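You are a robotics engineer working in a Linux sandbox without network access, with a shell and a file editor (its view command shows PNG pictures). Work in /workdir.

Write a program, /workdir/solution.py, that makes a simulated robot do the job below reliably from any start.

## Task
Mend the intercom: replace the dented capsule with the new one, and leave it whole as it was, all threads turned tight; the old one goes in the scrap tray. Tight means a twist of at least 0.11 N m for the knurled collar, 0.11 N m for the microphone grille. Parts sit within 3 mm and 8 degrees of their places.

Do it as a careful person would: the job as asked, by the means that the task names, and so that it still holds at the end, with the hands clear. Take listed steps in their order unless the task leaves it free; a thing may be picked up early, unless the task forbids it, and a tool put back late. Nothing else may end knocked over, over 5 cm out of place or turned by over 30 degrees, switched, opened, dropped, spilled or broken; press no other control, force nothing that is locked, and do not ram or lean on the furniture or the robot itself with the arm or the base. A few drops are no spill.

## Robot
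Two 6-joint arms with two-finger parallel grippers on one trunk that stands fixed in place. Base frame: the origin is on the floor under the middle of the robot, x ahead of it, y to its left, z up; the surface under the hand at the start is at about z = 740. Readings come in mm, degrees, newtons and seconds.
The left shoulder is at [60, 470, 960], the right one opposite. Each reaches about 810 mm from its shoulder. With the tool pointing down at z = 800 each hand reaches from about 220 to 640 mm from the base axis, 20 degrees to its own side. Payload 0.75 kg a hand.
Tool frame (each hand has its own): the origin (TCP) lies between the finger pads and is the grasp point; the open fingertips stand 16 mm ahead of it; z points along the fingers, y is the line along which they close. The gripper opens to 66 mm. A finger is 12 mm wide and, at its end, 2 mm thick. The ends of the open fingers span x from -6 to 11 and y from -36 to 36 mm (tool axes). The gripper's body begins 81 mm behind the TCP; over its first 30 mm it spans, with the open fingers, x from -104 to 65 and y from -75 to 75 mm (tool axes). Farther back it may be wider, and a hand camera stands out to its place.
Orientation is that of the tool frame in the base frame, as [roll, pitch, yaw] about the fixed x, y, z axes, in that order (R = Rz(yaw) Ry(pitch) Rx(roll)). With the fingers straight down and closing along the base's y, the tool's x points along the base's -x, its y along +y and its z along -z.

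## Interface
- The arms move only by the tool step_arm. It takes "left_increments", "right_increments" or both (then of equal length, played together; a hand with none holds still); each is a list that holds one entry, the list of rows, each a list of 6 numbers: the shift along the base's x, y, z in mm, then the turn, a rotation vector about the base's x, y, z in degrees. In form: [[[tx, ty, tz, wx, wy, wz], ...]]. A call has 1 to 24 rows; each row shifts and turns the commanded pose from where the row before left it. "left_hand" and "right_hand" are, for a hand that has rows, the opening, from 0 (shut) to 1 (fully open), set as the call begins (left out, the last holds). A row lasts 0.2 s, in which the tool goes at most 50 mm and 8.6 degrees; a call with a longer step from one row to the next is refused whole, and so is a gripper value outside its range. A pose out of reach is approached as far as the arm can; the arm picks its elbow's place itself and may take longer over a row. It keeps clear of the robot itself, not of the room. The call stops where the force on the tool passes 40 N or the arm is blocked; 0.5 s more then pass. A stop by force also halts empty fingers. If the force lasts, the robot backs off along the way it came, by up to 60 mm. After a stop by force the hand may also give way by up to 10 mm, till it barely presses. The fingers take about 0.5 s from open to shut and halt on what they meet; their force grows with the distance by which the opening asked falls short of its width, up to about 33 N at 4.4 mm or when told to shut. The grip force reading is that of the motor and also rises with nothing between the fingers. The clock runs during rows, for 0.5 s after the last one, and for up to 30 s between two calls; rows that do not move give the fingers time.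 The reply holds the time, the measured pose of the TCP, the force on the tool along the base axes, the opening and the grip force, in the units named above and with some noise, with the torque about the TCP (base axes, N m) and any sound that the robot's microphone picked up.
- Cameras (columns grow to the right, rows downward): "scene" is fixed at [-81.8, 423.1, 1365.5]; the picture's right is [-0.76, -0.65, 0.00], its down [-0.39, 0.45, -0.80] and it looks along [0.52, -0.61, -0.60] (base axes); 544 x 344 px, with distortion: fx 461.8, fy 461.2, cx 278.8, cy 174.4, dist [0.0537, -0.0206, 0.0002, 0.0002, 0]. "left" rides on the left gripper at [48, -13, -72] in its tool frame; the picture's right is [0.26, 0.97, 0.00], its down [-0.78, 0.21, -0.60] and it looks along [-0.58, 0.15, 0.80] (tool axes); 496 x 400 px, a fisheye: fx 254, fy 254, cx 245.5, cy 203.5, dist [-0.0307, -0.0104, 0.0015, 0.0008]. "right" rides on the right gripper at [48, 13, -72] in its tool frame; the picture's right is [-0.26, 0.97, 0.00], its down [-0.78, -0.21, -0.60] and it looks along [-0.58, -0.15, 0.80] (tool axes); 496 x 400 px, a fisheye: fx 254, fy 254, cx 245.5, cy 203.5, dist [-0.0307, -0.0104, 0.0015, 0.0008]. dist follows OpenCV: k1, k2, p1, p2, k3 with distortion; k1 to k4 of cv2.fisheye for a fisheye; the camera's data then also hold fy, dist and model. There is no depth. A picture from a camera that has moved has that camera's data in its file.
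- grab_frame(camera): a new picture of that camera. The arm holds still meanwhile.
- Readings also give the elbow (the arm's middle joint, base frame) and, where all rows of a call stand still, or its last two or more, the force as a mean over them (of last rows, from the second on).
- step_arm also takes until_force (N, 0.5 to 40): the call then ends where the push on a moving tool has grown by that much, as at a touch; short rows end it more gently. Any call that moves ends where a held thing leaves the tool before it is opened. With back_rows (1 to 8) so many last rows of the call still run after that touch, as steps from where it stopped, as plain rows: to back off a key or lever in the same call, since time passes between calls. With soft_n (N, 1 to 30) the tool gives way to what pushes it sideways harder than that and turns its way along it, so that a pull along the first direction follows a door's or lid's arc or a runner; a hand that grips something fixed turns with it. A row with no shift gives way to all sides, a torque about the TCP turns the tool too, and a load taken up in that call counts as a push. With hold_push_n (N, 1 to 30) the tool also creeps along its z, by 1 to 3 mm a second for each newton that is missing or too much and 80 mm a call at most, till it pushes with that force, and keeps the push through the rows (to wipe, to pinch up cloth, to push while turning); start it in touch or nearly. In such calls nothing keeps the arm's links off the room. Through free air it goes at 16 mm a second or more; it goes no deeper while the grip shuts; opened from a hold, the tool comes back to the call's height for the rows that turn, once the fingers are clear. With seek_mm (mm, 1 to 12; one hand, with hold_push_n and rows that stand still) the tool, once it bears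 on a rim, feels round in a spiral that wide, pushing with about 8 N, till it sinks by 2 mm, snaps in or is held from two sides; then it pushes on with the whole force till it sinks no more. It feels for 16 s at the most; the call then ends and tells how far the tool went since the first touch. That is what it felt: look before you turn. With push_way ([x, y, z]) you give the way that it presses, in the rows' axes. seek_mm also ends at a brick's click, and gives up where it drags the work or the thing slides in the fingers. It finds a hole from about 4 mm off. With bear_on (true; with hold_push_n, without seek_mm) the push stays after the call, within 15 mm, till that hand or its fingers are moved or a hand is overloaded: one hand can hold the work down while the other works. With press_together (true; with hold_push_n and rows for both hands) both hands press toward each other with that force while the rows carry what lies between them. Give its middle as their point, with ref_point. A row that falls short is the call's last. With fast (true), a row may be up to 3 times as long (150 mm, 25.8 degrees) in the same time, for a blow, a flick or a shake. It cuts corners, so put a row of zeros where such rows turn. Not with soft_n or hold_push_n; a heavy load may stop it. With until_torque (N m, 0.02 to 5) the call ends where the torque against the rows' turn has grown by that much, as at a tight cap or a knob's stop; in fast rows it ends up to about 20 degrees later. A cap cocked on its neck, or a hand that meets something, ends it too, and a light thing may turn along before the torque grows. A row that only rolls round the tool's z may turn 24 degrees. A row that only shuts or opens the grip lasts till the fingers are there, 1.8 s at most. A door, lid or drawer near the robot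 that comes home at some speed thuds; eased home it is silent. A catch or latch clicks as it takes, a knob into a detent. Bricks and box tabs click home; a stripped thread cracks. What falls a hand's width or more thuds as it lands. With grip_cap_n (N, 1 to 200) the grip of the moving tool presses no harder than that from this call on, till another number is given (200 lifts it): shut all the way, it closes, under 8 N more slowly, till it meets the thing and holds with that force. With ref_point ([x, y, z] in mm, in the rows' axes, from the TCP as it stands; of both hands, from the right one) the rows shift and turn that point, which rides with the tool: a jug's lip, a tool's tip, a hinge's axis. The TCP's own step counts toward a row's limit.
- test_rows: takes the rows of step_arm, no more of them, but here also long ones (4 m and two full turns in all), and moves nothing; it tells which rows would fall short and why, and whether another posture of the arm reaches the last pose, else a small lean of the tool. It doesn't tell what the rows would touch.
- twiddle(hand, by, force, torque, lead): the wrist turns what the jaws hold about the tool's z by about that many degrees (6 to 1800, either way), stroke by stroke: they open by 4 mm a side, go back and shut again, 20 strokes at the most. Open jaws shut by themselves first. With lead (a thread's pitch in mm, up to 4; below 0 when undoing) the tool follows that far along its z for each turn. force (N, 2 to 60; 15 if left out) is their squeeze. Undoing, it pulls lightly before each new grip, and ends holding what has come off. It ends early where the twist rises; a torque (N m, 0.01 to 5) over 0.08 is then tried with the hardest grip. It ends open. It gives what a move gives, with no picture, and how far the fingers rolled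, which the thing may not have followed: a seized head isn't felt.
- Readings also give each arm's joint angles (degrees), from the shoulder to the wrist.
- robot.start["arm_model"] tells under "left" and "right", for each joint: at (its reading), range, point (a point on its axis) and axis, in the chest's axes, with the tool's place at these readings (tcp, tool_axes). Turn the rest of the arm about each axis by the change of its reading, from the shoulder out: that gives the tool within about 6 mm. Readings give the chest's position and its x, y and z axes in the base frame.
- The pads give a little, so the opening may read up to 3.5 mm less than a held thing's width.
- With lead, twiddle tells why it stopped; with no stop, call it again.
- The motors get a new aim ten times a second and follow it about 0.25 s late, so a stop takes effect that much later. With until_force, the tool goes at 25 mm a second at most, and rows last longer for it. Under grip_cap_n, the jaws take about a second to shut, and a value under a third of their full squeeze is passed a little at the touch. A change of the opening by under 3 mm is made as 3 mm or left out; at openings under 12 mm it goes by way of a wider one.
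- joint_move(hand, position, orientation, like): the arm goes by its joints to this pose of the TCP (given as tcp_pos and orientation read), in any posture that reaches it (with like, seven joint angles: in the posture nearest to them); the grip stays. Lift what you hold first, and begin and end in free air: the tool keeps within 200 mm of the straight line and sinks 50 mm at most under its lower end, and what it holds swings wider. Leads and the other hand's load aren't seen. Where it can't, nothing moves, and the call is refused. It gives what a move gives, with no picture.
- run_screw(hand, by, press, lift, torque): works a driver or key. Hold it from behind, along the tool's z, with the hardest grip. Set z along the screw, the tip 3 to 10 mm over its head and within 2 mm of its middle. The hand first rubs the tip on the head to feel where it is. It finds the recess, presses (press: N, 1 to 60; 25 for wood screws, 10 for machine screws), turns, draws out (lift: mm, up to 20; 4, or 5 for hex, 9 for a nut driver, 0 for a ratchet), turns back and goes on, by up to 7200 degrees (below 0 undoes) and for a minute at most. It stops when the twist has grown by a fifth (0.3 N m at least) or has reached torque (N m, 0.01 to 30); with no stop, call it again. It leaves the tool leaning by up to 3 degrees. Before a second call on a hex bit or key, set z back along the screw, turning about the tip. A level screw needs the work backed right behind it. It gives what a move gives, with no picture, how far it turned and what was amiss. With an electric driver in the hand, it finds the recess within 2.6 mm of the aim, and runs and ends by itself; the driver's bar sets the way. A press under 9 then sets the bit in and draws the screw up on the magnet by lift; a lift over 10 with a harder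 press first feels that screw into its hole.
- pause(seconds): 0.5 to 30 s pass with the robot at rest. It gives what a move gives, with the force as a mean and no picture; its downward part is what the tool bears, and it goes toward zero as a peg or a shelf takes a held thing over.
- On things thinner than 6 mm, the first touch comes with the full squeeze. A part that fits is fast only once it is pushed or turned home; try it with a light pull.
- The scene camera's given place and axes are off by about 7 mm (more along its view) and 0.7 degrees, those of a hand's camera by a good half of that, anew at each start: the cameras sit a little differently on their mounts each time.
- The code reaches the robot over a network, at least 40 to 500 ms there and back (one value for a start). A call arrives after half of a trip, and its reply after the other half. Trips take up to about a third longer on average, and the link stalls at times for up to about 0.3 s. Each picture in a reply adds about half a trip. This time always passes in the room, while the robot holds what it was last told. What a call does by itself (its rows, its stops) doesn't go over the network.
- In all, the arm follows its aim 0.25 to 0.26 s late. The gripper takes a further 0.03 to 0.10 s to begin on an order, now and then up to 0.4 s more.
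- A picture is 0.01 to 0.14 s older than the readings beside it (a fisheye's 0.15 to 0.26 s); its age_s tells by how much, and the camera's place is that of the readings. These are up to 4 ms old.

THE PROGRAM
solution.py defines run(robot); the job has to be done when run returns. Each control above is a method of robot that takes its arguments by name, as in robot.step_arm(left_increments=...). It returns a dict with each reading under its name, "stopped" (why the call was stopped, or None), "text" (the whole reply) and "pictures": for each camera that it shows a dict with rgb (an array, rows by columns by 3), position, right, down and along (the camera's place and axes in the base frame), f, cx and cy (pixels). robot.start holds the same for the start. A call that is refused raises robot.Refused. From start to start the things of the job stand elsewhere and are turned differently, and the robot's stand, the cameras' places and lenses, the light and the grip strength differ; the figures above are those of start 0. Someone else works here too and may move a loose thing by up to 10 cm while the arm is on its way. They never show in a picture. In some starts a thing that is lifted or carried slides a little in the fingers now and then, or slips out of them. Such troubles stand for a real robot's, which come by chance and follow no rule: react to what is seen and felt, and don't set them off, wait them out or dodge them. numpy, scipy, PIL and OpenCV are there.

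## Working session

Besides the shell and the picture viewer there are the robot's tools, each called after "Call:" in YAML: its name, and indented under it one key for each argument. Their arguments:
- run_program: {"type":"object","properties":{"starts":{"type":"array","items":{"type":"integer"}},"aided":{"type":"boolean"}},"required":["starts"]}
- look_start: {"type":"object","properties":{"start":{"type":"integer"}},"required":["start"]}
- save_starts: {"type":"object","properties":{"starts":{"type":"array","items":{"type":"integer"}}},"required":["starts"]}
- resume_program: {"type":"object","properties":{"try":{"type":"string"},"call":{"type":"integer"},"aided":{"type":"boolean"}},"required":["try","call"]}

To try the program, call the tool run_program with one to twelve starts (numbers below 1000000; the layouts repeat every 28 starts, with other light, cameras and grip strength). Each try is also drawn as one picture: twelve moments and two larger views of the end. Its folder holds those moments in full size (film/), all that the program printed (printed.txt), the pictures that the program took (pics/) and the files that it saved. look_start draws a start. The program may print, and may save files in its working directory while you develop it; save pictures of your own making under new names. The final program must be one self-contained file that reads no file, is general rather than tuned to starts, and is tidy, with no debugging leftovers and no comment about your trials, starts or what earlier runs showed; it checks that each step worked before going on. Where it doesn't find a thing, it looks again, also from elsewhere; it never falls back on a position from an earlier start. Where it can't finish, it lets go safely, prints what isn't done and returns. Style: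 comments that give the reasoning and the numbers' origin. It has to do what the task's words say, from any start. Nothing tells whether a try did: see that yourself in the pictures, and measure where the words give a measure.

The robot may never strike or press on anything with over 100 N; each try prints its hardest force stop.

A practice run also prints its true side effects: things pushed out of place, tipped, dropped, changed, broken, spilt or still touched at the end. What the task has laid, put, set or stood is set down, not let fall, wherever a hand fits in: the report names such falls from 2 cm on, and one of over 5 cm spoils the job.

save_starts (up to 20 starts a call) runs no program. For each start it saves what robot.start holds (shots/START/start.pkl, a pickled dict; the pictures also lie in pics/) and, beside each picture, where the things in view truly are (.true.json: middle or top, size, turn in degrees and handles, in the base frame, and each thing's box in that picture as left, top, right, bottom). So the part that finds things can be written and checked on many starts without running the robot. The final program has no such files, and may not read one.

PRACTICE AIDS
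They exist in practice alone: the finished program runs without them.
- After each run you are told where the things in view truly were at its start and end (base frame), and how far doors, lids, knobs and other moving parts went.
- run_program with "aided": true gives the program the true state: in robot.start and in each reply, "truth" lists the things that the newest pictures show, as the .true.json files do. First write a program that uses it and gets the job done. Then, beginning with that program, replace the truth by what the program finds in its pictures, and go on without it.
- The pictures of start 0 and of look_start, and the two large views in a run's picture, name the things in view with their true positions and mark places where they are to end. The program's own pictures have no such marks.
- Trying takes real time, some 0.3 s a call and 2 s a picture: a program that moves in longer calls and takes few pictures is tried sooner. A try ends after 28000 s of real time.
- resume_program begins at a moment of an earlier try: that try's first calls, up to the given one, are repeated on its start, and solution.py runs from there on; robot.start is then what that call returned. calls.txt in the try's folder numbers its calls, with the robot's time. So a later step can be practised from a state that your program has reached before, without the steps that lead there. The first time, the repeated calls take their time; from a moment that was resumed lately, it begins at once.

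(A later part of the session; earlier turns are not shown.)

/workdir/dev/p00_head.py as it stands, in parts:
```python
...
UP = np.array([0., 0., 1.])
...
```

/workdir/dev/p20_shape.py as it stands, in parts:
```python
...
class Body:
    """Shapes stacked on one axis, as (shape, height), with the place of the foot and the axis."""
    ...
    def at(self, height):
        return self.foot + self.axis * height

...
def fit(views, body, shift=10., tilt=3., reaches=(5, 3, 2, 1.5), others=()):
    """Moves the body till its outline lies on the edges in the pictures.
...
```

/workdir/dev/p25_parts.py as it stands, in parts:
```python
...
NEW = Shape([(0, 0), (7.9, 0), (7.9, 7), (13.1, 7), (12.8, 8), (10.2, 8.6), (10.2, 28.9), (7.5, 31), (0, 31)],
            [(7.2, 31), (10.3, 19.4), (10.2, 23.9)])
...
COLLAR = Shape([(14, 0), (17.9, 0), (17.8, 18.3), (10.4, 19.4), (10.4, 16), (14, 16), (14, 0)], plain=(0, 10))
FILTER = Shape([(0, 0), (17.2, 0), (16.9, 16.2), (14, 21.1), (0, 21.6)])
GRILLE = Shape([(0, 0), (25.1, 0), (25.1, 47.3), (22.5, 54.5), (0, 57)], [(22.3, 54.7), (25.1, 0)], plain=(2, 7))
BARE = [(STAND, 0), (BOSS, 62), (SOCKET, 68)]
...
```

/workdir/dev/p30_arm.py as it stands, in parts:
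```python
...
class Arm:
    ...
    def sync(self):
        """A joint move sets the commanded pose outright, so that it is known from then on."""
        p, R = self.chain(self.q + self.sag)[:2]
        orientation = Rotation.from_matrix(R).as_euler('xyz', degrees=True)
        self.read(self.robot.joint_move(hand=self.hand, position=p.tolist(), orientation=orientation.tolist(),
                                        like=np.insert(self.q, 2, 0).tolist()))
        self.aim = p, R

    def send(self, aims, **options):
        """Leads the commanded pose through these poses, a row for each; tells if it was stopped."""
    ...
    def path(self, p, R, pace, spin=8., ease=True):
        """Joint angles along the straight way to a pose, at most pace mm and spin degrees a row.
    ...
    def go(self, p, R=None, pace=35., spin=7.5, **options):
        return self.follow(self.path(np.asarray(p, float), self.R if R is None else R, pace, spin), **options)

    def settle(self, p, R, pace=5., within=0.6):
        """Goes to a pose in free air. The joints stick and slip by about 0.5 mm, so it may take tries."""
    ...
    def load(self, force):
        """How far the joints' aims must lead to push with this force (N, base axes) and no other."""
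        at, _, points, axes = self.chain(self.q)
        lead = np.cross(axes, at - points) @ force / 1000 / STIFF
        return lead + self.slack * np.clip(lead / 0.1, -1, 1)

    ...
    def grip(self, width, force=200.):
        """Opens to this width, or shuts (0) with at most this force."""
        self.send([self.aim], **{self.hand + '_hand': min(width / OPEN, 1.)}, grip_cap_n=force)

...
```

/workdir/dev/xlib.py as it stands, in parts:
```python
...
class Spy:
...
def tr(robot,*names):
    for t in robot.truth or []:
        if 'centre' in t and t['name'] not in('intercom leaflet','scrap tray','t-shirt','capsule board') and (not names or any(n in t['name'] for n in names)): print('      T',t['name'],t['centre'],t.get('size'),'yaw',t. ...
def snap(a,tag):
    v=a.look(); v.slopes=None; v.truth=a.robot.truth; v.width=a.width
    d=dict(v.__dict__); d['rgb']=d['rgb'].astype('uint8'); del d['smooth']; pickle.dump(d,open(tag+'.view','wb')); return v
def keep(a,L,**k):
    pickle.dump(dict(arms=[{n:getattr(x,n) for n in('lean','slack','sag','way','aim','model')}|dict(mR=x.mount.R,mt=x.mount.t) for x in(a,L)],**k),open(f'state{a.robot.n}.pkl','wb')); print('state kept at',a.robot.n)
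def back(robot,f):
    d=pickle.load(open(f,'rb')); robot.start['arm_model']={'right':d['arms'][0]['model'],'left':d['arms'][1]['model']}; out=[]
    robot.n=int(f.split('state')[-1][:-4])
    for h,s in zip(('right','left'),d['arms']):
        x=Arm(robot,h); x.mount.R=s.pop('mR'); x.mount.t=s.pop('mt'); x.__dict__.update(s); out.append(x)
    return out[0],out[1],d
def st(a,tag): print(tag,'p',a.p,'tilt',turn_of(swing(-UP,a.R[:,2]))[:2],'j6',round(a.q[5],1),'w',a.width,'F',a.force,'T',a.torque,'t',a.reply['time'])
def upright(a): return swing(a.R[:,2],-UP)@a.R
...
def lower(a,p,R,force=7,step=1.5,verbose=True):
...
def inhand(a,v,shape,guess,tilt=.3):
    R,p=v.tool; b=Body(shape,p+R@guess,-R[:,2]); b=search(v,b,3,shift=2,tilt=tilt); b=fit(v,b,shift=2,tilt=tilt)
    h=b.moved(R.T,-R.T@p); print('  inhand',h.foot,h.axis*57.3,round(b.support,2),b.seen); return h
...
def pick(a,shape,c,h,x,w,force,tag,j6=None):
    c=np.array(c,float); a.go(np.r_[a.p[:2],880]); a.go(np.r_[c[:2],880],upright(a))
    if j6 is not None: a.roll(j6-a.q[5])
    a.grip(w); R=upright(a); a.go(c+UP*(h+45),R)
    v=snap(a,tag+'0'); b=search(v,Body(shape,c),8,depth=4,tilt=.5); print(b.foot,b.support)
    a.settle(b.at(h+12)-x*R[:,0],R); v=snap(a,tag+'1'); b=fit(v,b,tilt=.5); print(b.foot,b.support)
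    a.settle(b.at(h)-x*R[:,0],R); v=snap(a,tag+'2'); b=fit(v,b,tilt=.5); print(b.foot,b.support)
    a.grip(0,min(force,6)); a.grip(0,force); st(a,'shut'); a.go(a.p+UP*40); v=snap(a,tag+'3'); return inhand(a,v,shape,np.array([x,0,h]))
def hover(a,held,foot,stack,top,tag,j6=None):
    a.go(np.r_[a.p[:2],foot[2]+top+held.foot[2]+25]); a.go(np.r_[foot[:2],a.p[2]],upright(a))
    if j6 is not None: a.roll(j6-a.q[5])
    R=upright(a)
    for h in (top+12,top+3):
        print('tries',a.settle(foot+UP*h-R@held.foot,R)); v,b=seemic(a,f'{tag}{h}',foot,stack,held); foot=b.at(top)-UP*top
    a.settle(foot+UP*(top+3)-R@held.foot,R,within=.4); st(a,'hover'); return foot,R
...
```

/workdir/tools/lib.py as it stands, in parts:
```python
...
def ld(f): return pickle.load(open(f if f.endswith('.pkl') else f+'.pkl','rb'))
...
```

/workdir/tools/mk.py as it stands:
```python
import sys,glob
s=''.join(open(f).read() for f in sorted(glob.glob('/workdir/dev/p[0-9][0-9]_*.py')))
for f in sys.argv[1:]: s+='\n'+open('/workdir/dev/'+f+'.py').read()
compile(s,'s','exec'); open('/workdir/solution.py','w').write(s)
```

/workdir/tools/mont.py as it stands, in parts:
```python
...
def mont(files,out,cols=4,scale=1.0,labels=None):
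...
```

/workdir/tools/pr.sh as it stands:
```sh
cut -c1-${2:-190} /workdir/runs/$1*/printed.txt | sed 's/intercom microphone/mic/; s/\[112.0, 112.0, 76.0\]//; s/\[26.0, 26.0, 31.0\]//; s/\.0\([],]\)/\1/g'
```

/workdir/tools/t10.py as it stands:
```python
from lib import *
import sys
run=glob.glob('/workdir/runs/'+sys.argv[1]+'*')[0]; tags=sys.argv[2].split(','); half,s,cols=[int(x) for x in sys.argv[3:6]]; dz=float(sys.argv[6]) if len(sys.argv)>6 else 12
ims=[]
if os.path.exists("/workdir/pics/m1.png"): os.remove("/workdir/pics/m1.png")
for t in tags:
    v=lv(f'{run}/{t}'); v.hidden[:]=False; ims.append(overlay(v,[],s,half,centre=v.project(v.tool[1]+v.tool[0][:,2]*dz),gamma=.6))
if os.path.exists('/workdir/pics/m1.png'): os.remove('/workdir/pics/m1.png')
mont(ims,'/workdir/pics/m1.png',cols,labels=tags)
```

Call:
resume_program:
  try: "039_start0"
  call: 450
  aided: true

```text
start 0: the program ran to its end; ended at 959 s after 280 calls; force stops 0; side effects: none; picture: runs/040_start0/film.png
truly, at the start (base frame, mm): intercom microphone middle [346.0, -49.0, 778.0], turned -62.0 degrees; new capsule middle [436.0, -285.0, 763.0], turned -135.0 degrees; microphone grille middle [346.0, -49.0, 831.0], turned -62.0 degrees; scrap tray top [438.0, 122.0, 744.0], turned -115.0 degrees; capsule board middle [421.0, -257.0, 748.0], turned -81.0 degrees; scrap tray middle [438.0, 122.0, 751.0], turned -115.0 degrees; intercom leaflet middle [638.0, -56.0, 873.0], turned -92.0 degrees
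truly, at the end (base frame, mm): intercom microphone middle [342.0, -53.0, 778.0], turned -59.0 degrees; pop filter middle [235.0, -107.0, 751.0], turned -116.0 degrees; new capsule middle [342.0, -53.0, 825.0], turned -135.0 degrees; knurled collar middle [342.0, -53.0, 818.0], turned -137.0 degrees; microphone grille middle [300.0, -189.0, 768.0], turned -118.0 degrees; dented capsule middle [427.0, -57.0, 755.0], turned -52.0 degrees; scrap tray top [438.0, 122.0, 744.0], turned -115.0 degrees; scrap tray middle [438.0, 122.0, 751.0], turned -115.0 degrees; capsule board middle [421.0, -257.0, 748.0], turned -81.0 degrees; intercom leaflet middle [638.0, -56.0, 873.0], turned -92.0 degrees
0.76 (-177.0, -62.0)
3 j6 -71.1 F [-0.51 -0.42 -0.04] Tz [-0.19 -0.19 -0.19 -0.21 -0.18 -0.21] -0.195 lag6 -0.8 (-175.0, -62.0)
4 j6 -73.5 F [-0.47 -0.92  0.08] Tz [-0.16 -0.24 -0.18 -0.19 -0.21 -0.17] -0.192 lag6 -0.39 (-173.0, -62.0)
5 j6 -75.9 F [-2.65 -3.46 -0.14] Tz [-0.15 -0.19 -0.13 -0.13 -0.12 -0.11] -0.138 lag6 -0.01 (-170.0, -61.0)
6 j6 -77.7 F [-3.11 -5.07  0.04] Tz [-0.12 -0.13 -0.14 -0.14 -0.13 -0.15] -0.135 lag6 -0.19 (-168.0, -61.0)
7 j6 -80.0 F [-3.25 -4.74 -0.15] Tz [-0.15 -0.13 -0.14 -0.14 -0.1  -0.08] -0.123 lag6 0.13 (-166.0, -60.0)
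8 j6 -82.1 F [-2.75 -5.22 -0.1 ] Tz [-0.11 -0.1  -0.16 -0.13 -0.09 -0.1 ] -0.115 lag6 0.2 (-164.0, -60.0)
9 j6 -83.7 F [ 0.13 -0.28  1.97] Tz [-0.17 -0.15 -0.16 -0.13 -0.15 -0.16] -0.153 lag6 -0.2 (-163.0, -60.0)
10 j6 -85.9 F [-1.11 -2.29  0.2 ] Tz [-0.15 -0.11 -0.16 -0.16 -0.12 -0.13] -0.138 lag6 -0.06 (-161.0, -60.0)
11 j6 -88.2 F [-3.62 -6.44  0.93] Tz [-0.12 -0.11 -0.06 -0.13 -0.11 -0.12] -0.108 lag6 0.35 (-158.0, -59.0)
12 j6 -90.3 F [0.99 0.91 3.48] Tz [-0.1  -0.17 -0.1  -0.09 -0.11 -0.15] -0.12 lag6 0.37 (-156.0, -59.0)
13 j6 -92.2 F [-3.8  -6.38  0.97] Tz [-0.1  -0.1  -0.1  -0.09 -0.09 -0.11] -0.098 lag6 0.3 (-154.0, -59.0)
14 j6 -94.7 F [ 0.24 -0.33  2.33] Tz [-0.13 -0.07 -0.1  -0.12 -0.08 -0.09] -0.098 lag6 0.85 (-152.0, -59.0)
15 j6 -96.7 F [-3.63 -5.89  0.3 ] Tz [-0.07 -0.03 -0.04 -0.08 -0.07 -0.01] -0.05 lag6 0.82 (-150.0, -59.0)
16 j6 -98.4 F [-0.17 -1.28  3.49] Tz [-0.11 -0.07 -0.07 -0.12 -0.06 -0.1 ] -0.088 lag6 0.52 (-148.0, -59.0)
17 j6 -100.5 F [-3.95 -6.59  0.9 ] Tz [-0.05 -0.05 -0.08 -0.07 -0.07 -0.06] -0.063 lag6 0.59 (-146.0, -59.0)
18 j6 -103.2 F [ 0.47 -0.09  4.46] Tz [-0.03 -0.08 -0.01 -0.04 -0.03 -0.04] -0.038 lag6 1.29 (-143.0, -59.0)
19 j6 -105.2 F [-3.86 -6.23  0.57] Tz [-0.07 -0.06 -0.06 -0.11 -0.07 -0.05] -0.07 lag6 1.27 (-141.0, -59.0)
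20 j6 -107.0 F [ 0.09 -0.77  1.84] Tz [-0.06 -0.1  -0.08 -0.08 -0.05 -0.1 ] -0.078 lag6 1.04 (-140.0, -59.0)
21 j6 -109.2 F [-2.83 -4.2   1.76] Tz [-0.02 -0.04 -0.04 -0.03 -0.01 -0.04] -0.03 lag6 1.34 (-137.0, -59.0)
free+ j6 -100.0 F [-0.67 -1.61  0.03] Tz [ 0.03  0.02 -0.02  0.   -0.03  0.04] 0.007 lag6 2.14 (-137.0, -59.0)
free+ j6 -89.2 F [0.65 0.92 0.13] Tz [0.   0.01 0.03 0.01 0.   0.05] 0.017 lag6 1.27 (-137.0, -59.0)
free- j6 -98.7 F [-0.43 -0.55  0.17] Tz [ 0.03  0.03  0.03  0.05 -0.02  0.01] 0.022 lag6 0.81 (-137.0, -59.0)
free- j6 -109.3 F [-2.43 -3.52 -0.26] Tz [ 0.    0.01 -0.03 -0.02 -0.05 -0.02] -0.018 lag6 1.43 (-137.0, -59.0)
```

```bash
cd /workdir; tools/pr.sh 040 210 | head -22
```

```text
0 j6 -88.1 F [2.03 3.26 1.63] Tz [-0.17 -0.16 -0.2  -0.19 -0.16 -0.16] -0.173 lag6 0.1 (-165, -58.0)
on: [179.5, -0.8, 180]
left_ft_force: [0.5, -0.2, -0.2]
left_mean force: [0.22, 0.14, -0.02]
left_torque: [-0.01, -0.02, 0.01]
left_gripper_width: 66.0
left_finger_force: 0.0
left_joint angles: [36.4, -22.7, 0, 115.1, 0.1, 88.6, 36.3]
left_elbow: [11.1, 506, 1259.8]
right_tcp_pos: [338.8, -52.6, 826.4]
right_orientation: [179.7, 0.7, -36.3]
right_ft_force: [2.3, 3.2, 0.8]
right_mean force: [2.03, 3.26, 1.63]
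right_torque: [-0.47, 0.26, -0.16]
right_gripper_width: 35.0
right_finger_force: 32.9
right_joint angles: [56, 38.5, 0, 77.6, 0.8, 64.2, -88.1]
right_elbow: [191, -276.9, 1157.9]
chest position: [0.1, 0.1, 960.1]
chest axes: [[1, 0, 0], [0, 1, 0], [0, 0, 1]]
0 j6 -87.0 F [ 0.02 -0.32  0.27] Tz [0.15 0.14 0.14 0.08 0.14 0.11] 0.127 lag6 2.32 (-165, -58.0)
1 j6 -84.2 F [-2.35 -4.22  0.01] Tz [0.2  0.2  0.2  0.24 0.2  0.18] 0.203 lag6 2.36 (-168, -59.0)
```

```bash
cd /workdir; tools/pr.sh 040 210 | sed -n 21,36p
```

```text
0 j6 -87.0 F [ 0.02 -0.32  0.27] Tz [0.15 0.14 0.14 0.08 0.14 0.11] 0.127 lag6 2.32 (-165, -58.0)
1 j6 -84.2 F [-2.35 -4.22  0.01] Tz [0.2  0.2  0.2  0.24 0.2  0.18] 0.203 lag6 2.36 (-168, -59.0)
2 j6 -81.0 F [3.24 4.02 1.27] Tz [0.17 0.21 0.21 0.11 0.1  0.19] 0.165 lag6 2.27 (-171, -59.0)
3 j6 -78.3 F [-0.76 -2.23  0.12] Tz [0.2  0.2  0.22 0.21 0.21 0.21] 0.208 lag6 2.42 (-173, -59.0)
4 j6 -74.7 F [3.3  3.63 0.04] Tz [0.13 0.12 0.11 0.1  0.07 0.04] 0.095 lag6 1.88 (-173, -59.0)
5 j6 -71.9 F [-1.68 -3.5  -0.13] Tz [0.19 0.16 0.16 0.17 0.16 0.18] 0.17 lag6 2.22 (-175, -61.0)
6 j6 -69.0 F [ 1.28  1.38 -0.08] Tz [0.22 0.2  0.21 0.19 0.21 0.21] 0.207 lag6 2.27 (-177, -61.0)
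7 j6 -66.0 F [1.42 0.72 1.04] Tz [0.24 0.19 0.19 0.19 0.18 0.16] 0.192 lag6 2.21 (-180, -62.0)
0 j6 -66.0 F [0.92 0.86 1.12] Tz [-0.01 -0.05 -0.03 -0.04 -0.03 -0.05] -0.035 lag6 0.12 (-180, -62.0)
1 j6 -67.1 F [ 0.59  0.78 -0.22] Tz [-0.18 -0.2  -0.24 -0.21 -0.21 -0.19] -0.205 lag6 -0.84 (-179, -62.0)
2 j6 -69.1 F [ 0.06  0.27 -0.02] Tz [-0.19 -0.19 -0.22 -0.2  -0.18 -0.19] -0.195 lag6 -0.76 (-177, -62.0)
3 j6 -71.1 F [-0.51 -0.42 -0.04] Tz [-0.19 -0.19 -0.19 -0.21 -0.18 -0.21] -0.195 lag6 -0.8 (-175, -62.0)
4 j6 -73.5 F [-0.47 -0.92  0.08] Tz [-0.16 -0.24 -0.18 -0.19 -0.21 -0.17] -0.192 lag6 -0.39 (-173, -62.0)
5 j6 -75.9 F [-2.65 -3.46 -0.14] Tz [-0.15 -0.19 -0.13 -0.13 -0.12 -0.11] -0.138 lag6 -0.01 (-170, -61.0)
6 j6 -77.7 F [-3.11 -5.07  0.04] Tz [-0.12 -0.13 -0.14 -0.14 -0.13 -0.15] -0.135 lag6 -0.19 (-168, -61.0)
7 j6 -80.0 F [-3.25 -4.74 -0.15] Tz [-0.15 -0.13 -0.14 -0.14 -0.1  -0.08] -0.123 lag6 0.13 (-166, -60.0)
```

```bash
cd /workdir
cat > dev/x13.py <<'E'
def run(robot):
    robot=Spy(robot); a,L,d=back(robot,'/workdir/runs/039_start0/state450.pkl'); foot=d['foot']+[-7,-1,0]
    a.grip(50); a.sync(); a.go(a.p+UP*50)
    held=pick(a,FILTER,[236,-110,739],20,2,50,2,'f'); tr(robot,'filter')
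    stack=BARE[:2]+[(NEW,69),(COLLAR,68)]
    foot,R=hover(a,held,foot,stack,100,'h'); tr(robot,'filter','inter'); print(lower(a,foot+UP*85-R@held.foot,R,step=2,force=2.5))
    snap(a,'f5'); tr(robot,'filter','inter'); a.grip(50); snap(a,'f6'); a.go(a.p+UP*40); snap(a,'f7'); tr(robot,'filter','inter'); keep(a,L,foot=foot)
    held=pick(a,GRILLE,[300,-191,739],40,0,66,200,'g',j6=-150)
    stack=BARE[:2]+[(COLLAR,68),(FILTER,88)]
    foot,R=hover(a,held,foot,stack,110,'i',j6=-160); print(lower(a,foot+UP*60-R@held.foot,R,step=4,force=3))
    snap(a,'g5'); tr(robot,'grille','inter'); keep(a,L,foot=foot,held=held.foot)
E
python3 tools/mk.py xlib x13
```

```text
(no output)
```

Call:
resume_program:
  try: "039_start0"
  call: 450
  aided: true

```text
start 0: the program ran to its end; ended at 803 s after 90 calls; force stops 0; side effects: wj grille is still touched; picture: runs/041_start0/film.png
truly, at the start (base frame, mm): intercom microphone middle [346.0, -49.0, 778.0], turned -62.0 degrees; new capsule middle [436.0, -285.0, 763.0], turned -135.0 degrees; microphone grille middle [346.0, -49.0, 831.0], turned -62.0 degrees; scrap tray top [438.0, 122.0, 744.0], turned -115.0 degrees; capsule board middle [421.0, -257.0, 748.0], turned -81.0 degrees; scrap tray middle [438.0, 122.0, 751.0], turned -115.0 degrees; intercom leaflet middle [638.0, -56.0, 873.0], turned -92.0 degrees
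truly, at the end (base frame, mm): intercom microphone middle [340.0, -51.0, 778.0], turned -59.0 degrees; pop filter middle [340.0, -51.0, 839.0], turned -119.0 degrees; new capsule middle [340.0, -51.0, 825.0], turned -134.0 degrees; knurled collar middle [340.0, -51.0, 818.0], turned -165.0 degrees; microphone grille middle [340.0, -51.0, 833.0], turned -102.0 degrees; dented capsule middle [427.0, -57.0, 755.0], turned -52.0 degrees; scrap tray top [438.0, 122.0, 744.0], turned -115.0 degrees; scrap tray middle [438.0, 122.0, 751.0], turned -115.0 degrees; capsule board middle [421.0, -257.0, 748.0], turned -81.0 degrees; intercom leaflet middle [638.0, -56.0, 873.0], turned -92.0 degrees
8.0 tilt 0 [840.0, 862.0]
      T intercom microphone [340.0, -50.0, 778.0] [112.0, 112.0, 76.0] yaw -58.0 tilt 0 [740.0, 816.0]
      T pop filter [344.0, -44.0, 845.0] [34.0, 34.0, 22.0] yaw -118.0 tilt 29 [827.0, 863.0]
state kept at 490
[ 300.28 -192.15  739.78] 0.7152542372881356
[ 300.52 -192.57  739.46] 0.8047493403693932
[ 300.78 -192.83  739.43] 0.8379746835443038
shut p [ 299.8 -192.8  779.6] tilt [-0.08  0.08] j6 -150.5 w 49.0 F [-0.91 -0.94  0.22] T [ 0.14 -0.17  0.05] t 766.5
  inhand [ 0.2  -0.03 40.05] [ -0.22  -0.06 -57.3 ] 0.83 315
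tries 4
  mic [340.24 -53.63 814.51] [ 0.55 -0.18 57.3 ] 0.93 267
tries 2
  mic [340.37 -53.36 814.37] [ 0.36 -0.22 57.3 ] 0.95 274
hover p [340.6 -53.8 891.5] tilt [0.03 0.  ] j6 -159.5 w 49.0 F [-0.4 -0.4 -0.9] T [-0.06  0.13  0.02] t 788.4
   low z 887.5 miss [ 0.77 -0.47  1.8 ] F [0.4 1.7 2.4] N 1.6 lag [ 0.02  0.99  0.4   0.13 -0.29 -0.05]
   low z 883.5 miss [ 0.57 -0.67  1.5 ] F [1.1 0.2 1.4] N 1.3 lag [ 0.07  0.97  0.38  0.08 -0.34 -0.13]
   low z 879.5 miss [ 0.97 -0.37  2.4 ] F [0.9 0.7 2.1] N 2.1 lag [ 0.08  0.94  0.62  0.08 -0.55 -0.11]
   low z 875.5 miss [ 0.67 -0.37  1.9 ] F [1.3 0.  2. ] N 1.6 lag [ 0.04  1.01  0.4   0.11 -0.3  -0.16]
   low z 871.5 miss [ 0.67 -0.57  1.8 ] F [1.2 0.8 3. ] N 1.6 lag [ 0.07  0.97  0.44  0.08 -0.4  -0.13]
   low z 867.5 miss [ 1.07 -0.37  3.  ] F [0.1 2.2 2.1] N 2.6 lag [ 0.08  1.05  0.55  0.12 -0.5  -0.13]
   low z 863.5 miss [ 0.97 -0.67  2.1 ] F [1.1 0.4 1.5] N 1.8 lag [ 0.09  1.05  0.37  0.12 -0.31 -0.12]
   low z 859.5 miss [ 0.27 -1.57  1.8 ] F [1.4 1.4 1.3] N 1.6 lag [ 0.06  1.16  0.1   0.18 -0.29 -0.17]
   low z 855.5 miss [ 0.87 -0.97  2.1 ] F [0.7 1.1 1.6] N 1.8 lag [ 0.08  1.03  0.41  0.18 -0.46 -0.26]
   low z 851.5 miss [ 0.67 -1.17  1.  ] F [1.  1.2 2.3] N 0.9 lag [ 0.09  1.08  0.08  0.11 -0.06 -0.22]
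   low z 847.5 miss [ 0.77 -0.87  2.1 ] F [0.6 0.5 2.4] N 1.8 lag [ 0.05  1.09  0.29  0.22 -0.31 -0.31]
   low z 843.5 miss [ 1.17 -0.57  1.9 ] F [-0.3  0.2  2.2] N 1.6 lag [ 0.1   1.01  0.39  0.12 -0.3  -0.21]
   low z 839.5 miss [ 0.27 -0.77  2.8 ] F [0.7 0.6 7.8] N 2.4 lag [ 0.03  1.22  0.2   0.12 -0.32 -0.29]
   low z 838.4 miss [ 0.37 -0.77  3.79] F [-0.1  0.3 10.5] N 3.3 lag [ 0.04  1.29  0.28  0.12 -0.46 -0.28]
3.7873777007803255
      T intercom microphone [340.0, -51.0, 778.0] [112.0, 112.0, 76.0] yaw -59.0 tilt 0 [740.0, 816.0]
      T microphone grille [340.0, -51.0, 833.0] [48.0, 48.0, 57.0] yaw -102.0 tilt 0 [804.0, 861.0]
state kept at 540
```

```bash
cd /workdir; tools/pr.sh 041 110 | head -36; python3 tools/t10.py 041 f2,f3,h103,f5,f7,g3,i113,g5 105 2 4 18
```

```text
[ 236.59 -110.7   738.6 ] 0.967032967032967
[ 236.81 -111.63  738.59] 0.9590163934426229
[ 237.04 -111.86  738.71] 0.9699248120300752
shut p [ 235.8 -111.4  759.3] tilt [-0.19 -0.08] j6 -82.2 w 27.8 F [0.88 1.69 0.04] T [-0.21  0.09 -0.05] t 71
  inhand [ 2.11  2.81 18.22] [ -0.01   0.   -57.3 ] 0.48 82
      T pop filter [236, -108, 793] [34, 34, 22] yaw -117.0 tilt 0 [782, 805]
tries 3
  mic [340.98 -53.1  814.21] [ 0.41  0.11 57.3 ] 0.88 417
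tries 1
  mic [341.13 -53.19 814.45] [ 0.4   0.11 57.3 ] 0.89 400
hover p [341.4 -49.3 859.3] tilt [ 0.17 -0.09] j6 -89.3 w 27.8 F [ 0.7  1.4 -0.2] T [ 0.06 -0.02 -0.03] t 733.
      T mic [340, -50, 778]  yaw -58.0 tilt 0 [740, 816]
      T pop filter [341, -47, 851] [34, 34, 22] yaw -117.0 tilt 0 [840, 862]
   low z 857.3 miss [0.6  1.04 1.8 ] F [-0.7 -0.9  3.9] N 1.6 lag [ 0.03  1.    0.02 -0.1   0.21 -0.1 ]
   low z 855.3 miss [0.7  0.94 3.4 ] F [-2.3 -2.9  6.3] N 3.1 lag [ 0.01  1.13  0.48 -0.02 -0.2  -0.17]
17.029939709324594
      T mic [340, -50, 778]  yaw -58.0 tilt 0 [740, 816]
      T pop filter [343, -46, 851] [34, 34, 22] yaw -118.0 tilt 0 [840, 862]
      T mic [340, -50, 778]  yaw -58.0 tilt 0 [740, 816]
      T pop filter [344, -44, 845] [34, 34, 22] yaw -118.0 tilt 29 [827, 863]
state kept at 490
[ 300.28 -192.15  739.78] 0.7152542372881356
[ 300.52 -192.57  739.46] 0.8047493403693932
[ 300.78 -192.83  739.43] 0.8379746835443038
shut p [ 299.8 -192.8  779.6] tilt [-0.08  0.08] j6 -150.5 w 49.0 F [-0.91 -0.94  0.22] T [ 0.14 -0.17  0.05] 
  inhand [ 0.2  -0.03 40.05] [ -0.22  -0.06 -57.3 ] 0.83 315
tries 4
  mic [340.24 -53.63 814.51] [ 0.55 -0.18 57.3 ] 0.93 267
tries 2
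  mic [340.37 -53.36 814.37] [ 0.36 -0.22 57.3 ] 0.95 274
hover p [340.6 -53.8 891.5] tilt [0.03 0.  ] j6 -159.5 w 49.0 F [-0.4 -0.4 -0.9] T [-0.06  0.13  0.02] t 788.4
   low z 887.5 miss [ 0.77 -0.47  1.8 ] F [0.4 1.7 2.4] N 1.6 lag [ 0.02  0.99  0.4   0.13 -0.29 -0.05]
   low z 883.5 miss [ 0.57 -0.67  1.5 ] F [1.1 0.2 1.4] N 1.3 lag [ 0.07  0.97  0.38  0.08 -0.34 -0.13]
   low z 879.5 miss [ 0.97 -0.37  2.4 ] F [0.9 0.7 2.1] N 2.1 lag [ 0.08  0.94  0.62  0.08 -0.55 -0.11]
   low z 875.5 miss [ 0.67 -0.37  1.9 ] F [1.3 0.  2. ] N 1.6 lag [ 0.04  1.01  0.4   0.11 -0.3  -0.16]
   low z 871.5 miss [ 0.67 -0.57  1.8 ] F [1.2 0.8 3. ] N 1.6 lag [ 0.07  0.97  0.44  0.08 -0.4  -0.13]
```

View /workdir/pics/m1.png

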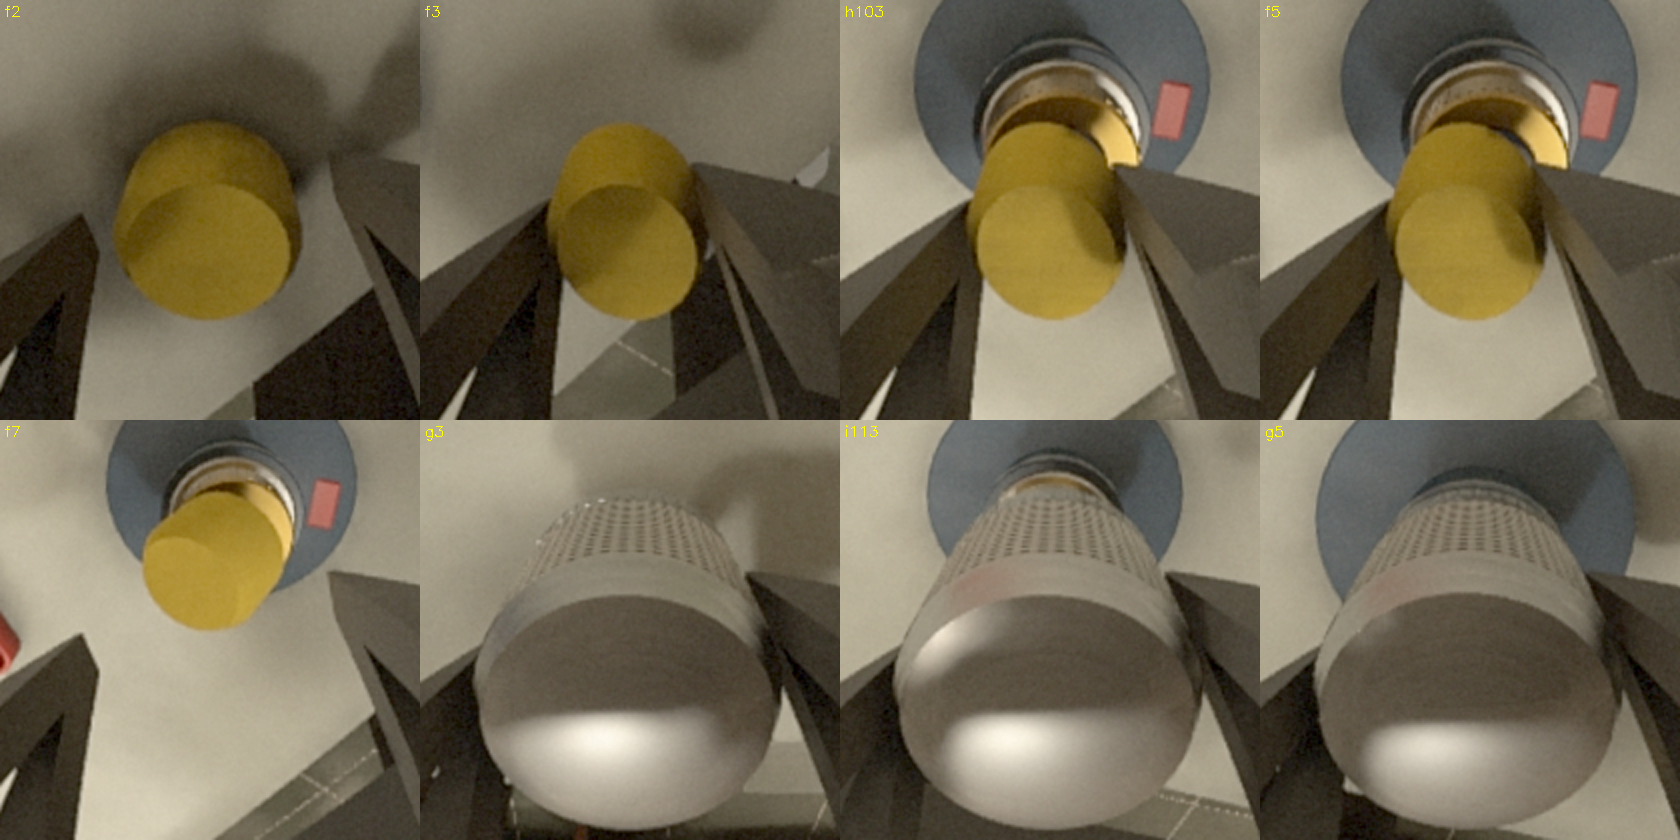

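```bash
cd /workdir
cat > dev/x13.py <<'E'
def run(robot):
    robot=Spy(robot); a,L,d=back(robot,'/workdir/runs/039_start0/state450.pkl'); foot=d['foot']+[-7,-1,0]
    a.grip(50); a.sync(); a.go(a.p+UP*50)
    c=np.array([237,-111.8,738.7]); h=22; x=3
    a.go(np.r_[c[:2],880],upright(a)); R=upright(a); a.settle(c+UP*(h+12)-x*R[:,0],R); v=snap(a,'f1'); b=fit(v,Body(FILTER,c),tilt=.3)
    a.settle(b.at(h)-x*R[:,0],R); v=snap(a,'f2'); held=inhand(a,v,FILTER,np.array([x,0,h])); held.foot[1]=0; keep(a,L,foot=foot,held=held.foot)
    a.grip(0,1); st(a,'shut'); a.send([a.aim]*5); st(a,'shut'); a.go(a.p+UP*40); st(a,'up'); snap(a,'f3'); tr(robot,'filter')
    stack=BARE[:2]+[(NEW,69),(COLLAR,68)]
    foot,R=hover(a,held,foot,stack,100,'h'); tr(robot,'filter','inter'); print(lower(a,foot+UP*85-R@held.foot,R,step=2,force=2.5)); st(a,'down')
    snap(a,'f5'); tr(robot,'filter','inter'); a.grip(40); snap(a,'f6');tr(robot,'filter'); a.go(a.p+UP*40); snap(a,'f7'); tr(robot,'filter','inter'); keep(a,L,foot=foot)
E
python3 tools/mk.py xlib x13
```

```text
(no output)
```

Call:
resume_program:
  try: "039_start0"
  call: 450
  aided: true

```text
start 0: the program ran to its end; ended at 768 s after 57 calls; force stops 0; side effects: none; picture: runs/042_start0/film.png
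truly, at the start (base frame, mm): intercom microphone middle [346.0, -49.0, 778.0], turned -62.0 degrees; new capsule middle [436.0, -285.0, 763.0], turned -135.0 degrees; microphone grille middle [346.0, -49.0, 831.0], turned -62.0 degrees; scrap tray top [438.0, 122.0, 744.0], turned -115.0 degrees; capsule board middle [421.0, -257.0, 748.0], turned -81.0 degrees; scrap tray middle [438.0, 122.0, 751.0], turned -115.0 degrees; intercom leaflet middle [638.0, -56.0, 873.0], turned -92.0 degrees
truly, at the end (base frame, mm): intercom microphone middle [340.0, -50.0, 778.0], turned -58.0 degrees; pop filter middle [341.0, -51.0, 839.0], turned -117.0 degrees; new capsule middle [340.0, -50.0, 825.0], turned -134.0 degrees; knurled collar middle [340.0, -50.0, 818.0], turned -165.0 degrees; microphone grille middle [300.0, -189.0, 768.0], turned -118.0 degrees; dented capsule middle [427.0, -57.0, 755.0], turned -52.0 degrees; scrap tray top [438.0, 122.0, 744.0], turned -115.0 degrees; scrap tray middle [438.0, 122.0, 751.0], turned -115.0 degrees; capsule board middle [421.0, -257.0, 748.0], turned -81.0 degrees; intercom leaflet middle [638.0, -56.0, 873.0], turned -92.0 degrees
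81.9 w 32.3 F [ 0.13  0.5  -0.95] T [ 0.11 -0.13  0.04] t 720.7
shut p [ 233.9 -109.2  761.5] tilt [ 0.1  -0.03] j6 -81.9 w 31.8 F [-0.07  0.18  0.03] T [ 0.13 -0.09 -0.01] t 722.3
up p [ 234.3 -109.3  801.8] tilt [ 0.03 -0.11] j6 -81.7 w 31.9 F [-0.5 -2.1 -1.7] T [ 0.18 -0.06 -0.01] t 724.0
      T pop filter [237.0, -107.0, 792.0] [34.0, 34.0, 22.0] yaw -117.0 tilt 0 [780.0, 803.0]
tries 2
  mic [340.91 -53.05 814.18] [ 0.44  0.07 57.3 ] 0.88 384
tries 3
  mic [340.83 -53.27 814.29] [ 0.41  0.13 57.3 ] 0.9 391
hover p [337.6 -51.2 865.1] tilt [-0.07  0.08] j6 -88.8 w 31.8 F [-2.3 -4.3 -2.2] T [ 0.17 -0.08  0.  ] t 751.8
      T intercom microphone [340.0, -50.0, 778.0] [112.0, 112.0, 76.0] yaw -58.0 tilt 0 [740.0, 816.0]
      T pop filter [341.0, -50.0, 853.0] [34.0, 34.0, 22.0] yaw -117.0 tilt 1 [841.0, 864.0]
   low z 863.1 miss [-0.72 -0.69 -1.3 ] F [1.8 1.8 1.3] N -1.2 lag [ 0.03  0.93 -0.12 -0.11  0.21  0.25]
   low z 861.1 miss [-0.22 -0.29  0.3 ] F [0.3 1.3 1.7] N 0.3 lag [ 0.05  1.06 -0.03 -0.13  0.19  0.27]
   low z 859.1 miss [-0.12 -0.09  0.6 ] F [0.2 0.1 2.8] N 0.5 lag [ 0.04  1.11 -0.06 -0.13  0.26  0.27]
   low z 857.1 miss [ 0.08 -0.29  0.3 ] F [0.5 0.6 2.6] N 0.3 lag [ 0.07  1.1  -0.1  -0.13  0.31  0.3 ]
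   low z 855.1 miss [ 0.18 -0.19  0.8 ] F [1.  2.  2.3] N 0.7 lag [ 0.08  1.11 -0.01 -0.13  0.22  0.3 ]
   low z 853.1 miss [0.18 0.01 1.  ] F [-0.4  0.5  1.8] N 0.9 lag [ 0.06  1.09  0.06 -0.13  0.17  0.29]
   low z 851.1 miss [ 0.08 -0.09  1.3 ] F [1.7 1.1 2.4] N 1.2 lag [ 0.06  1.14  0.02 -0.13  0.15  0.19]
   low z 849.1 miss [-0.02 -0.99 -0.2 ] F [-1.4 -2.   3.3] N -0.2 lag [ 0.11  0.98  0.02 -0.14  0.02  0.34]
   low z 847.1 miss [ 0.18 -0.09  0.4 ] F [1.5 1.7 5.2] N 0.4 lag [ 0.03  1.    0.11 -0.03  0.12 -0.08]
   low z 845.9 miss [ 0.18 -0.09  1.41] F [1.2 1.5 4.6] N 1.3 lag [ 0.03  1.08  0.17 -0.03 -0.02 -0.08]
1.413774544081548
down p [338.1 -51.1 847.3] tilt [ 0.18 -0.09] j6 -88.6 w 33.6 F [1.2 1.5 4.6] T [-0.26  0.06  0.03] t 763.3
      T intercom microphone [340.0, -50.0, 778.0] [112.0, 112.0, 76.0] yaw -58.0 tilt 0 [740.0, 816.0]
      T pop filter [341.0, -50.0, 838.0] [34.0, 34.0, 22.0] yaw -117.0 tilt 0 [827.0, 849.0]
      T pop filter [341.0, -51.0, 839.0] [34.0, 34.0, 22.0] yaw -117.0 tilt 0 [828.0, 850.0]
      T intercom microphone [340.0, -50.0, 778.0] [112.0, 112.0, 76.0] yaw -58.0 tilt 0 [740.0, 816.0]
      T pop filter [341.0, -51.0, 839.0] [34.0, 34.0, 22.0] yaw -117.0 tilt 0 [828.0, 850.0]
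state kept at 507
```

```bash
cd /workdir
cat tools/mont.py; python3 - <<'E'
import sys; sys.path.insert(0,'tools')
from lib import *
ims=[];lab=[]
for n in (1,4,5,9,12,13,17,20,22,25,30,37):
    d=ld(f'/workdir/shots/{n}/start'); im=np.asarray(d['pictures']['right']['rgb'])[:,:,::-1].copy(); ims.append(cv2.resize(im,None,fx=.8,fy=.8,interpolation=cv2.INTER_AREA)); lab.append(str(n))
os.remove('pics/m1.png'); mont(ims,'pics/m1.png',4,labels=lab)
E
```

```text
import sys,cv2,numpy as np
def mont(files,out,cols=4,scale=1.0,labels=None):
    ims=[cv2.imread(f) if isinstance(f,str) else f for f in files]
    ims=[cv2.resize(i,None,fx=scale,fy=scale,interpolation=cv2.INTER_CUBIC) if scale!=1 else i.copy() for i in ims]
    h=max(i.shape[0] for i in ims);w=max(i.shape[1] for i in ims)
    rows=(len(ims)+cols-1)//cols
    M=np.zeros((rows*h,cols*w,3),np.uint8)
    for k,i in enumerate(ims):
        if labels: cv2.putText(i,str(labels[k]),(4,16),0,0.5,(0,255,255),1)
        M[k//cols*h:k//cols*h+i.shape[0],k%cols*w:k%cols*w+i.shape[1]]=i
    cv2.imwrite(out,M)
if __name__=='__main__':
    mont(sys.argv[4:],sys.argv[1],int(sys.argv[2]),float(sys.argv[3]),[f.split('/')[-1] for f in sys.argv[4:]])
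```

View /workdir/pics/m1.png

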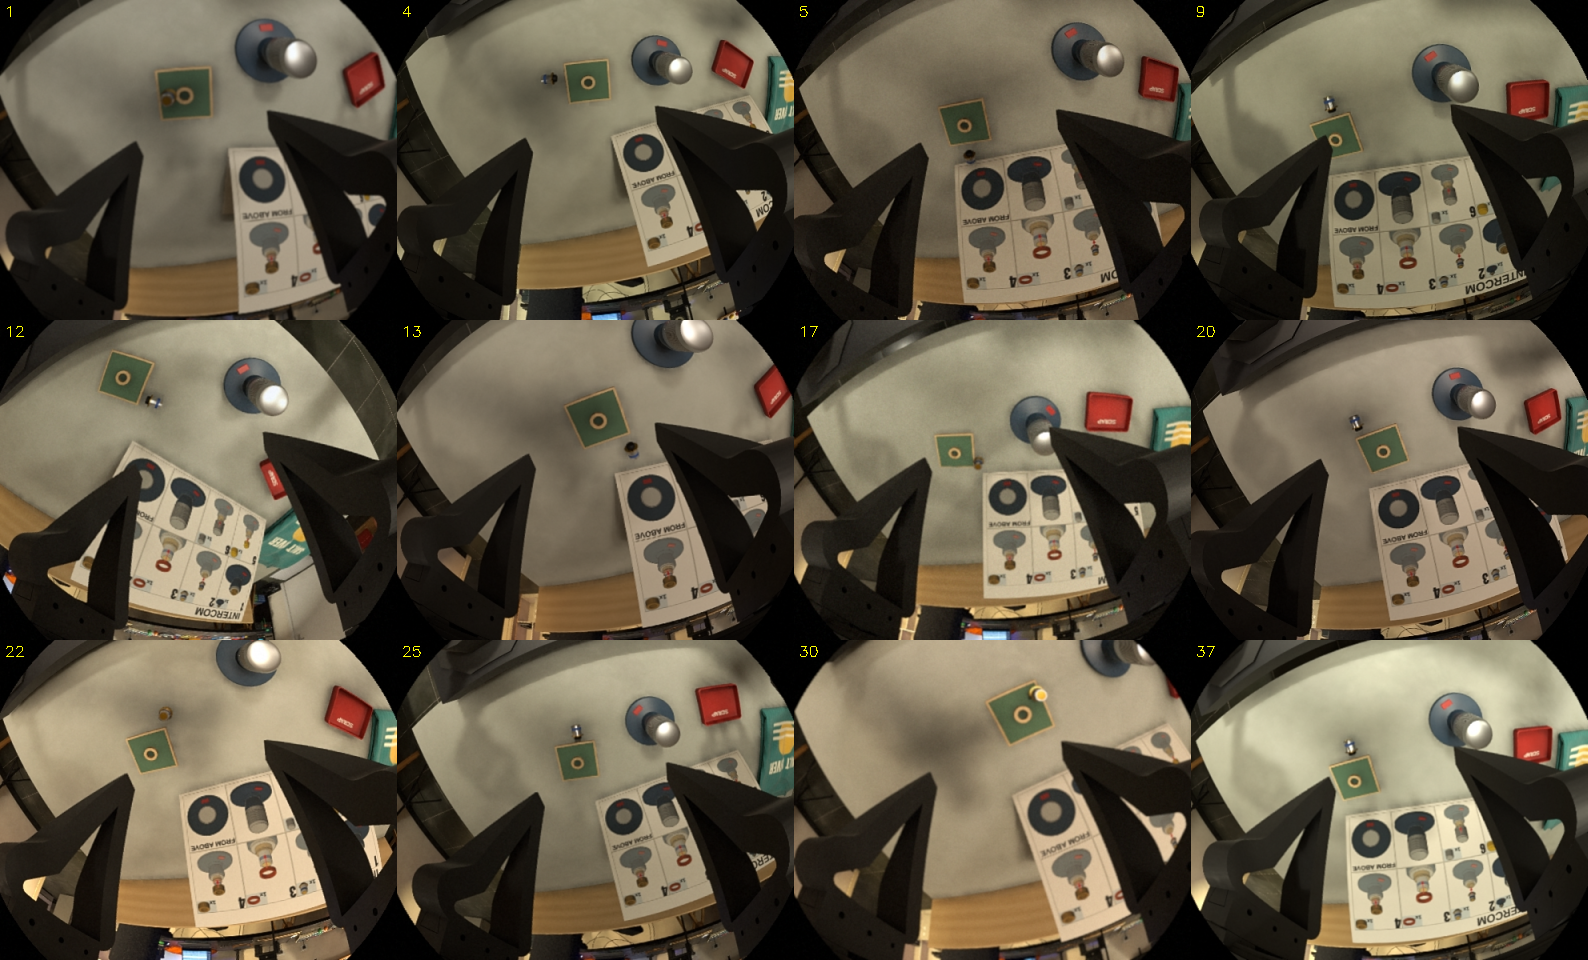

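```bash
cd /workdir; python3 - <<'E'
import sys; sys.path.insert(0,'tools')
from lib import *
for f in glob.glob('shots/5/pics/*.true.json')[:1]: 
    for t in json.load(open(f)): print(t)
def truth(n):
    out={}
    for f in glob.glob(f'shots/{n}/pics/*.true.json'):
        for t in json.load(open(f)):
            if 'centre' in t: out[t['name']]=t
    return out
for n in range(28):
    T=truth(n); l=T['intercom leaflet']; c=T.get('new capsule',{}); print(n,l['centre'],l['size'],l['yaw'],l.get('tilt'),'| cap',c.get('centre'),c.get('yaw'),c.get('tilt'),'| mic',T['intercom microphone']['centre'][:2],'| tray',T['scrap tray']['centre'][:2])
E
```

```text
time_s
thingsTraceback (most recent call last):
  File "<stdin>", line 12, in <module>
KeyError: 'intercom leaflet'
```

```bash
cd /workdir; cat >> tools/lib.py <<'E'
def truth(n):
    out={}
    for f in glob.glob(f'/workdir/shots/{n}/pics/*.true.json'):
        for t in json.load(open(f))['things']:
            if 'centre' in t: out[t['name']]=t
    return out
E
python3 - <<'E'
import sys; sys.path.insert(0,'tools')
from lib import *
for t in truth(5).values(): print(t)
for n in range(28):
    T=truth(n); l=T['intercom leaflet']; c=T.get('new capsule',{}); print(n,l['centre'][:2],l['yaw'],'| cap',c.get('centre'),c.get('yaw'),c.get('tilt'),'| mic',T['intercom microphone']['centre'][:2],'| tray',T['scrap tray']['centre'][:2])
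E
```

```text
{'name': 'intercom microphone', 'centre': [362.0, -67.0, 778.0], 'size': [112.0, 112.0, 76.0], 'yaw': -66.0, 'tilt': 0, 'foot_top_z': [740.0, 816.0], 'box': [81, 32, 170, 125]}
{'name': 'new capsule', 'centre': [533.0, -323.0, 752.0], 'size': [26.0, 26.0, 31.0], 'yaw': 55.0, 'tilt': 98, 'foot_top_z': [734.0, 769.0], 'box': [11, 151, 24, 170]}
{'name': 'microphone grille', 'centre': [362.0, -67.0, 831.0], 'size': [48.0, 48.0, 57.0], 'yaw': -66.0, 'tilt': 0, 'foot_top_z': [802.0, 859.0], 'box': [58, 63, 127, 127]}
{'name': 'scrap tray', 'centre': [428.0, 132.0, 751.0], 'size': [120.0, 90.0, 22.0], 'yaw': -100.0, 'tilt': 0, 'foot_top_z': [740.0, 762.0], 'box': [202, 108, 306, 194]}
{'name': 'capsule board', 'centre': [458.0, -310.0, 748.0], 'size': [90.0, 90.0, 16.0], 'yaw': -95.0, 'tilt': 0, 'foot_top_z': [740.0, 756.0], 'box': [-5, 83, 48, 160]}
{'name': 'intercom leaflet', 'centre': [647.0, -157.0, 873.0], 'size': [420.0, 193.0, 265.0], 'yaw': -91.0, 'tilt': 0, 'foot_top_z': [740.0, 1005.0], 'box': [-5, 141, 199, 392]}
0 [638.0, -56.0] -92.0 | cap [436.0, -285.0, 763.0] -135.0 0 | mic [346.0, -49.0] | tray [438.0, 122.0]
1 [675.0, -35.0] -103.0 | cap [405.0, -291.0, 764.0] 58.0 3 | mic [366.0, -116.0] | tray [431.0, 114.0]
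2 [623.0, -176.0] -79.0 | cap [387.0, -310.0, 763.0] -118.0 0 | mic [323.0, -152.0] | tray [368.0, 76.0]
3 [621.0, -153.0] -86.0 | cap [449.0, -303.0, 763.0] 119.0 0 | mic [353.0, -125.0] | tray [433.0, 108.0]
4 [621.0, -125.0] -85.0 | cap [372.0, -431.0, 752.0] 176.0 98 | mic [388.0, -207.0] | tray [414.0, 4.0]
5 [647.0, -157.0] -91.0 | cap [533.0, -323.0, 752.0] 55.0 98 | mic [362.0, -67.0] | tray [428.0, 132.0]
6 [614.0, -12.0] -99.0 | cap [375.0, -189.0, 752.0] 1.0 98 | mic [334.0, -69.0] | tray [371.0, 122.0]
7 [613.0, -152.0] -95.0 | cap [396.0, -342.0, 763.0] -15.0 0 | mic [272.0, -240.0] | tray [376.0, -3.0]
8 [626.0, -51.0] -101.0 | cap [391.0, -269.0, 763.0] -179.0 0 | mic [270.0, -243.0] | tray [380.0, 96.0]
9 [661.0, -214.0] -95.0 | cap [387.0, -344.0, 752.0] 82.0 98 | mic [382.0, -130.0] | tray [462.0, 66.0]
10 [661.0, -96.0] -81.0 | cap [450.0, -328.0, 763.0] 128.0 0 | mic [431.0, -144.0] | tray [430.0, 51.0]
11 [627.0, -123.0] -89.0 | cap [381.0, -263.0, 763.0] -107.0 0 | mic [276.0, -140.0] | tray [396.0, 146.0]
12 [624.0, -246.0] -139.0 | cap [334.0, -243.0, 752.0] -36.0 98 | mic [340.0, -56.0] | tray [559.0, 3.0]
13 [677.0, -54.0] -96.0 | cap [520.0, -207.0, 752.0] -60.0 98 | mic [337.0, -92.0] | tray [468.0, 167.0]
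14 [616.0, -67.0] -99.0 | cap [444.0, -293.0, 763.0] -173.0 0 | mic [368.0, -101.0] | tray [417.0, 85.0]
15 [662.0, -98.0] -95.0 | cap [384.0, -234.0, 752.0] -111.0 98 | mic [345.0, -91.0] | tray [448.0, 155.0]
16 [677.0, -128.0] -100.0 | cap [493.0, -324.0, 763.0] 73.0 0 | mic [319.0, -102.0] | tray [459.0, 61.0]
17 [672.0, -69.0] -100.0 | cap [504.0, -258.0, 755.0] -46.0 0 | mic [433.0, -110.0] | tray [437.0, 67.0]
18 [667.0, -185.0] -89.0 | cap [415.0, -330.0, 763.0] -69.0 0 | mic [352.0, -200.0] | tray [434.0, 82.0]
19 [661.0, -201.0] -99.0 | cap [483.0, -286.0, 752.0] 176.0 98 | mic [325.0, -155.0] | tray [443.0, 75.0]
20 [608.0, -214.0] -91.0 | cap [351.0, -396.0, 752.0] 94.0 98 | mic [347.0, -182.0] | tray [415.0, 56.0]
21 [628.0, -75.0] -87.0 | cap [440.0, -327.0, 763.0] 83.0 0 | mic [389.0, -153.0] | tray [373.0, 129.0]
22 [622.0, -18.0] -84.0 | cap [357.0, -207.0, 755.0] 177.0 0 | mic [282.0, -38.0] | tray [401.0, 181.0]
23 [663.0, -25.0] -92.0 | cap [435.0, -236.0, 763.0] -37.0 0 | mic [460.0, -42.0] | tray [472.0, 158.0]
24 [601.0, -175.0] -87.0 | cap [397.0, -287.0, 752.0] -148.0 98 | mic [325.0, -116.0] | tray [389.0, 59.0]
25 [619.0, -180.0] -84.0 | cap [362.0, -384.0, 752.0] -97.0 98 | mic [382.0, -225.0] | tray [365.0, -41.0]
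26 [611.0, -88.0] -96.0 | cap [392.0, -171.0, 763.0] 8.0 0 | mic [347.0, 4.0] | tray [375.0, 229.0]
27 [629.0, -87.0] -84.0 | cap [395.0, -360.0, 763.0] 140.0 0 | mic [360.0, -211.0] | tray [380.0, 17.0]
```

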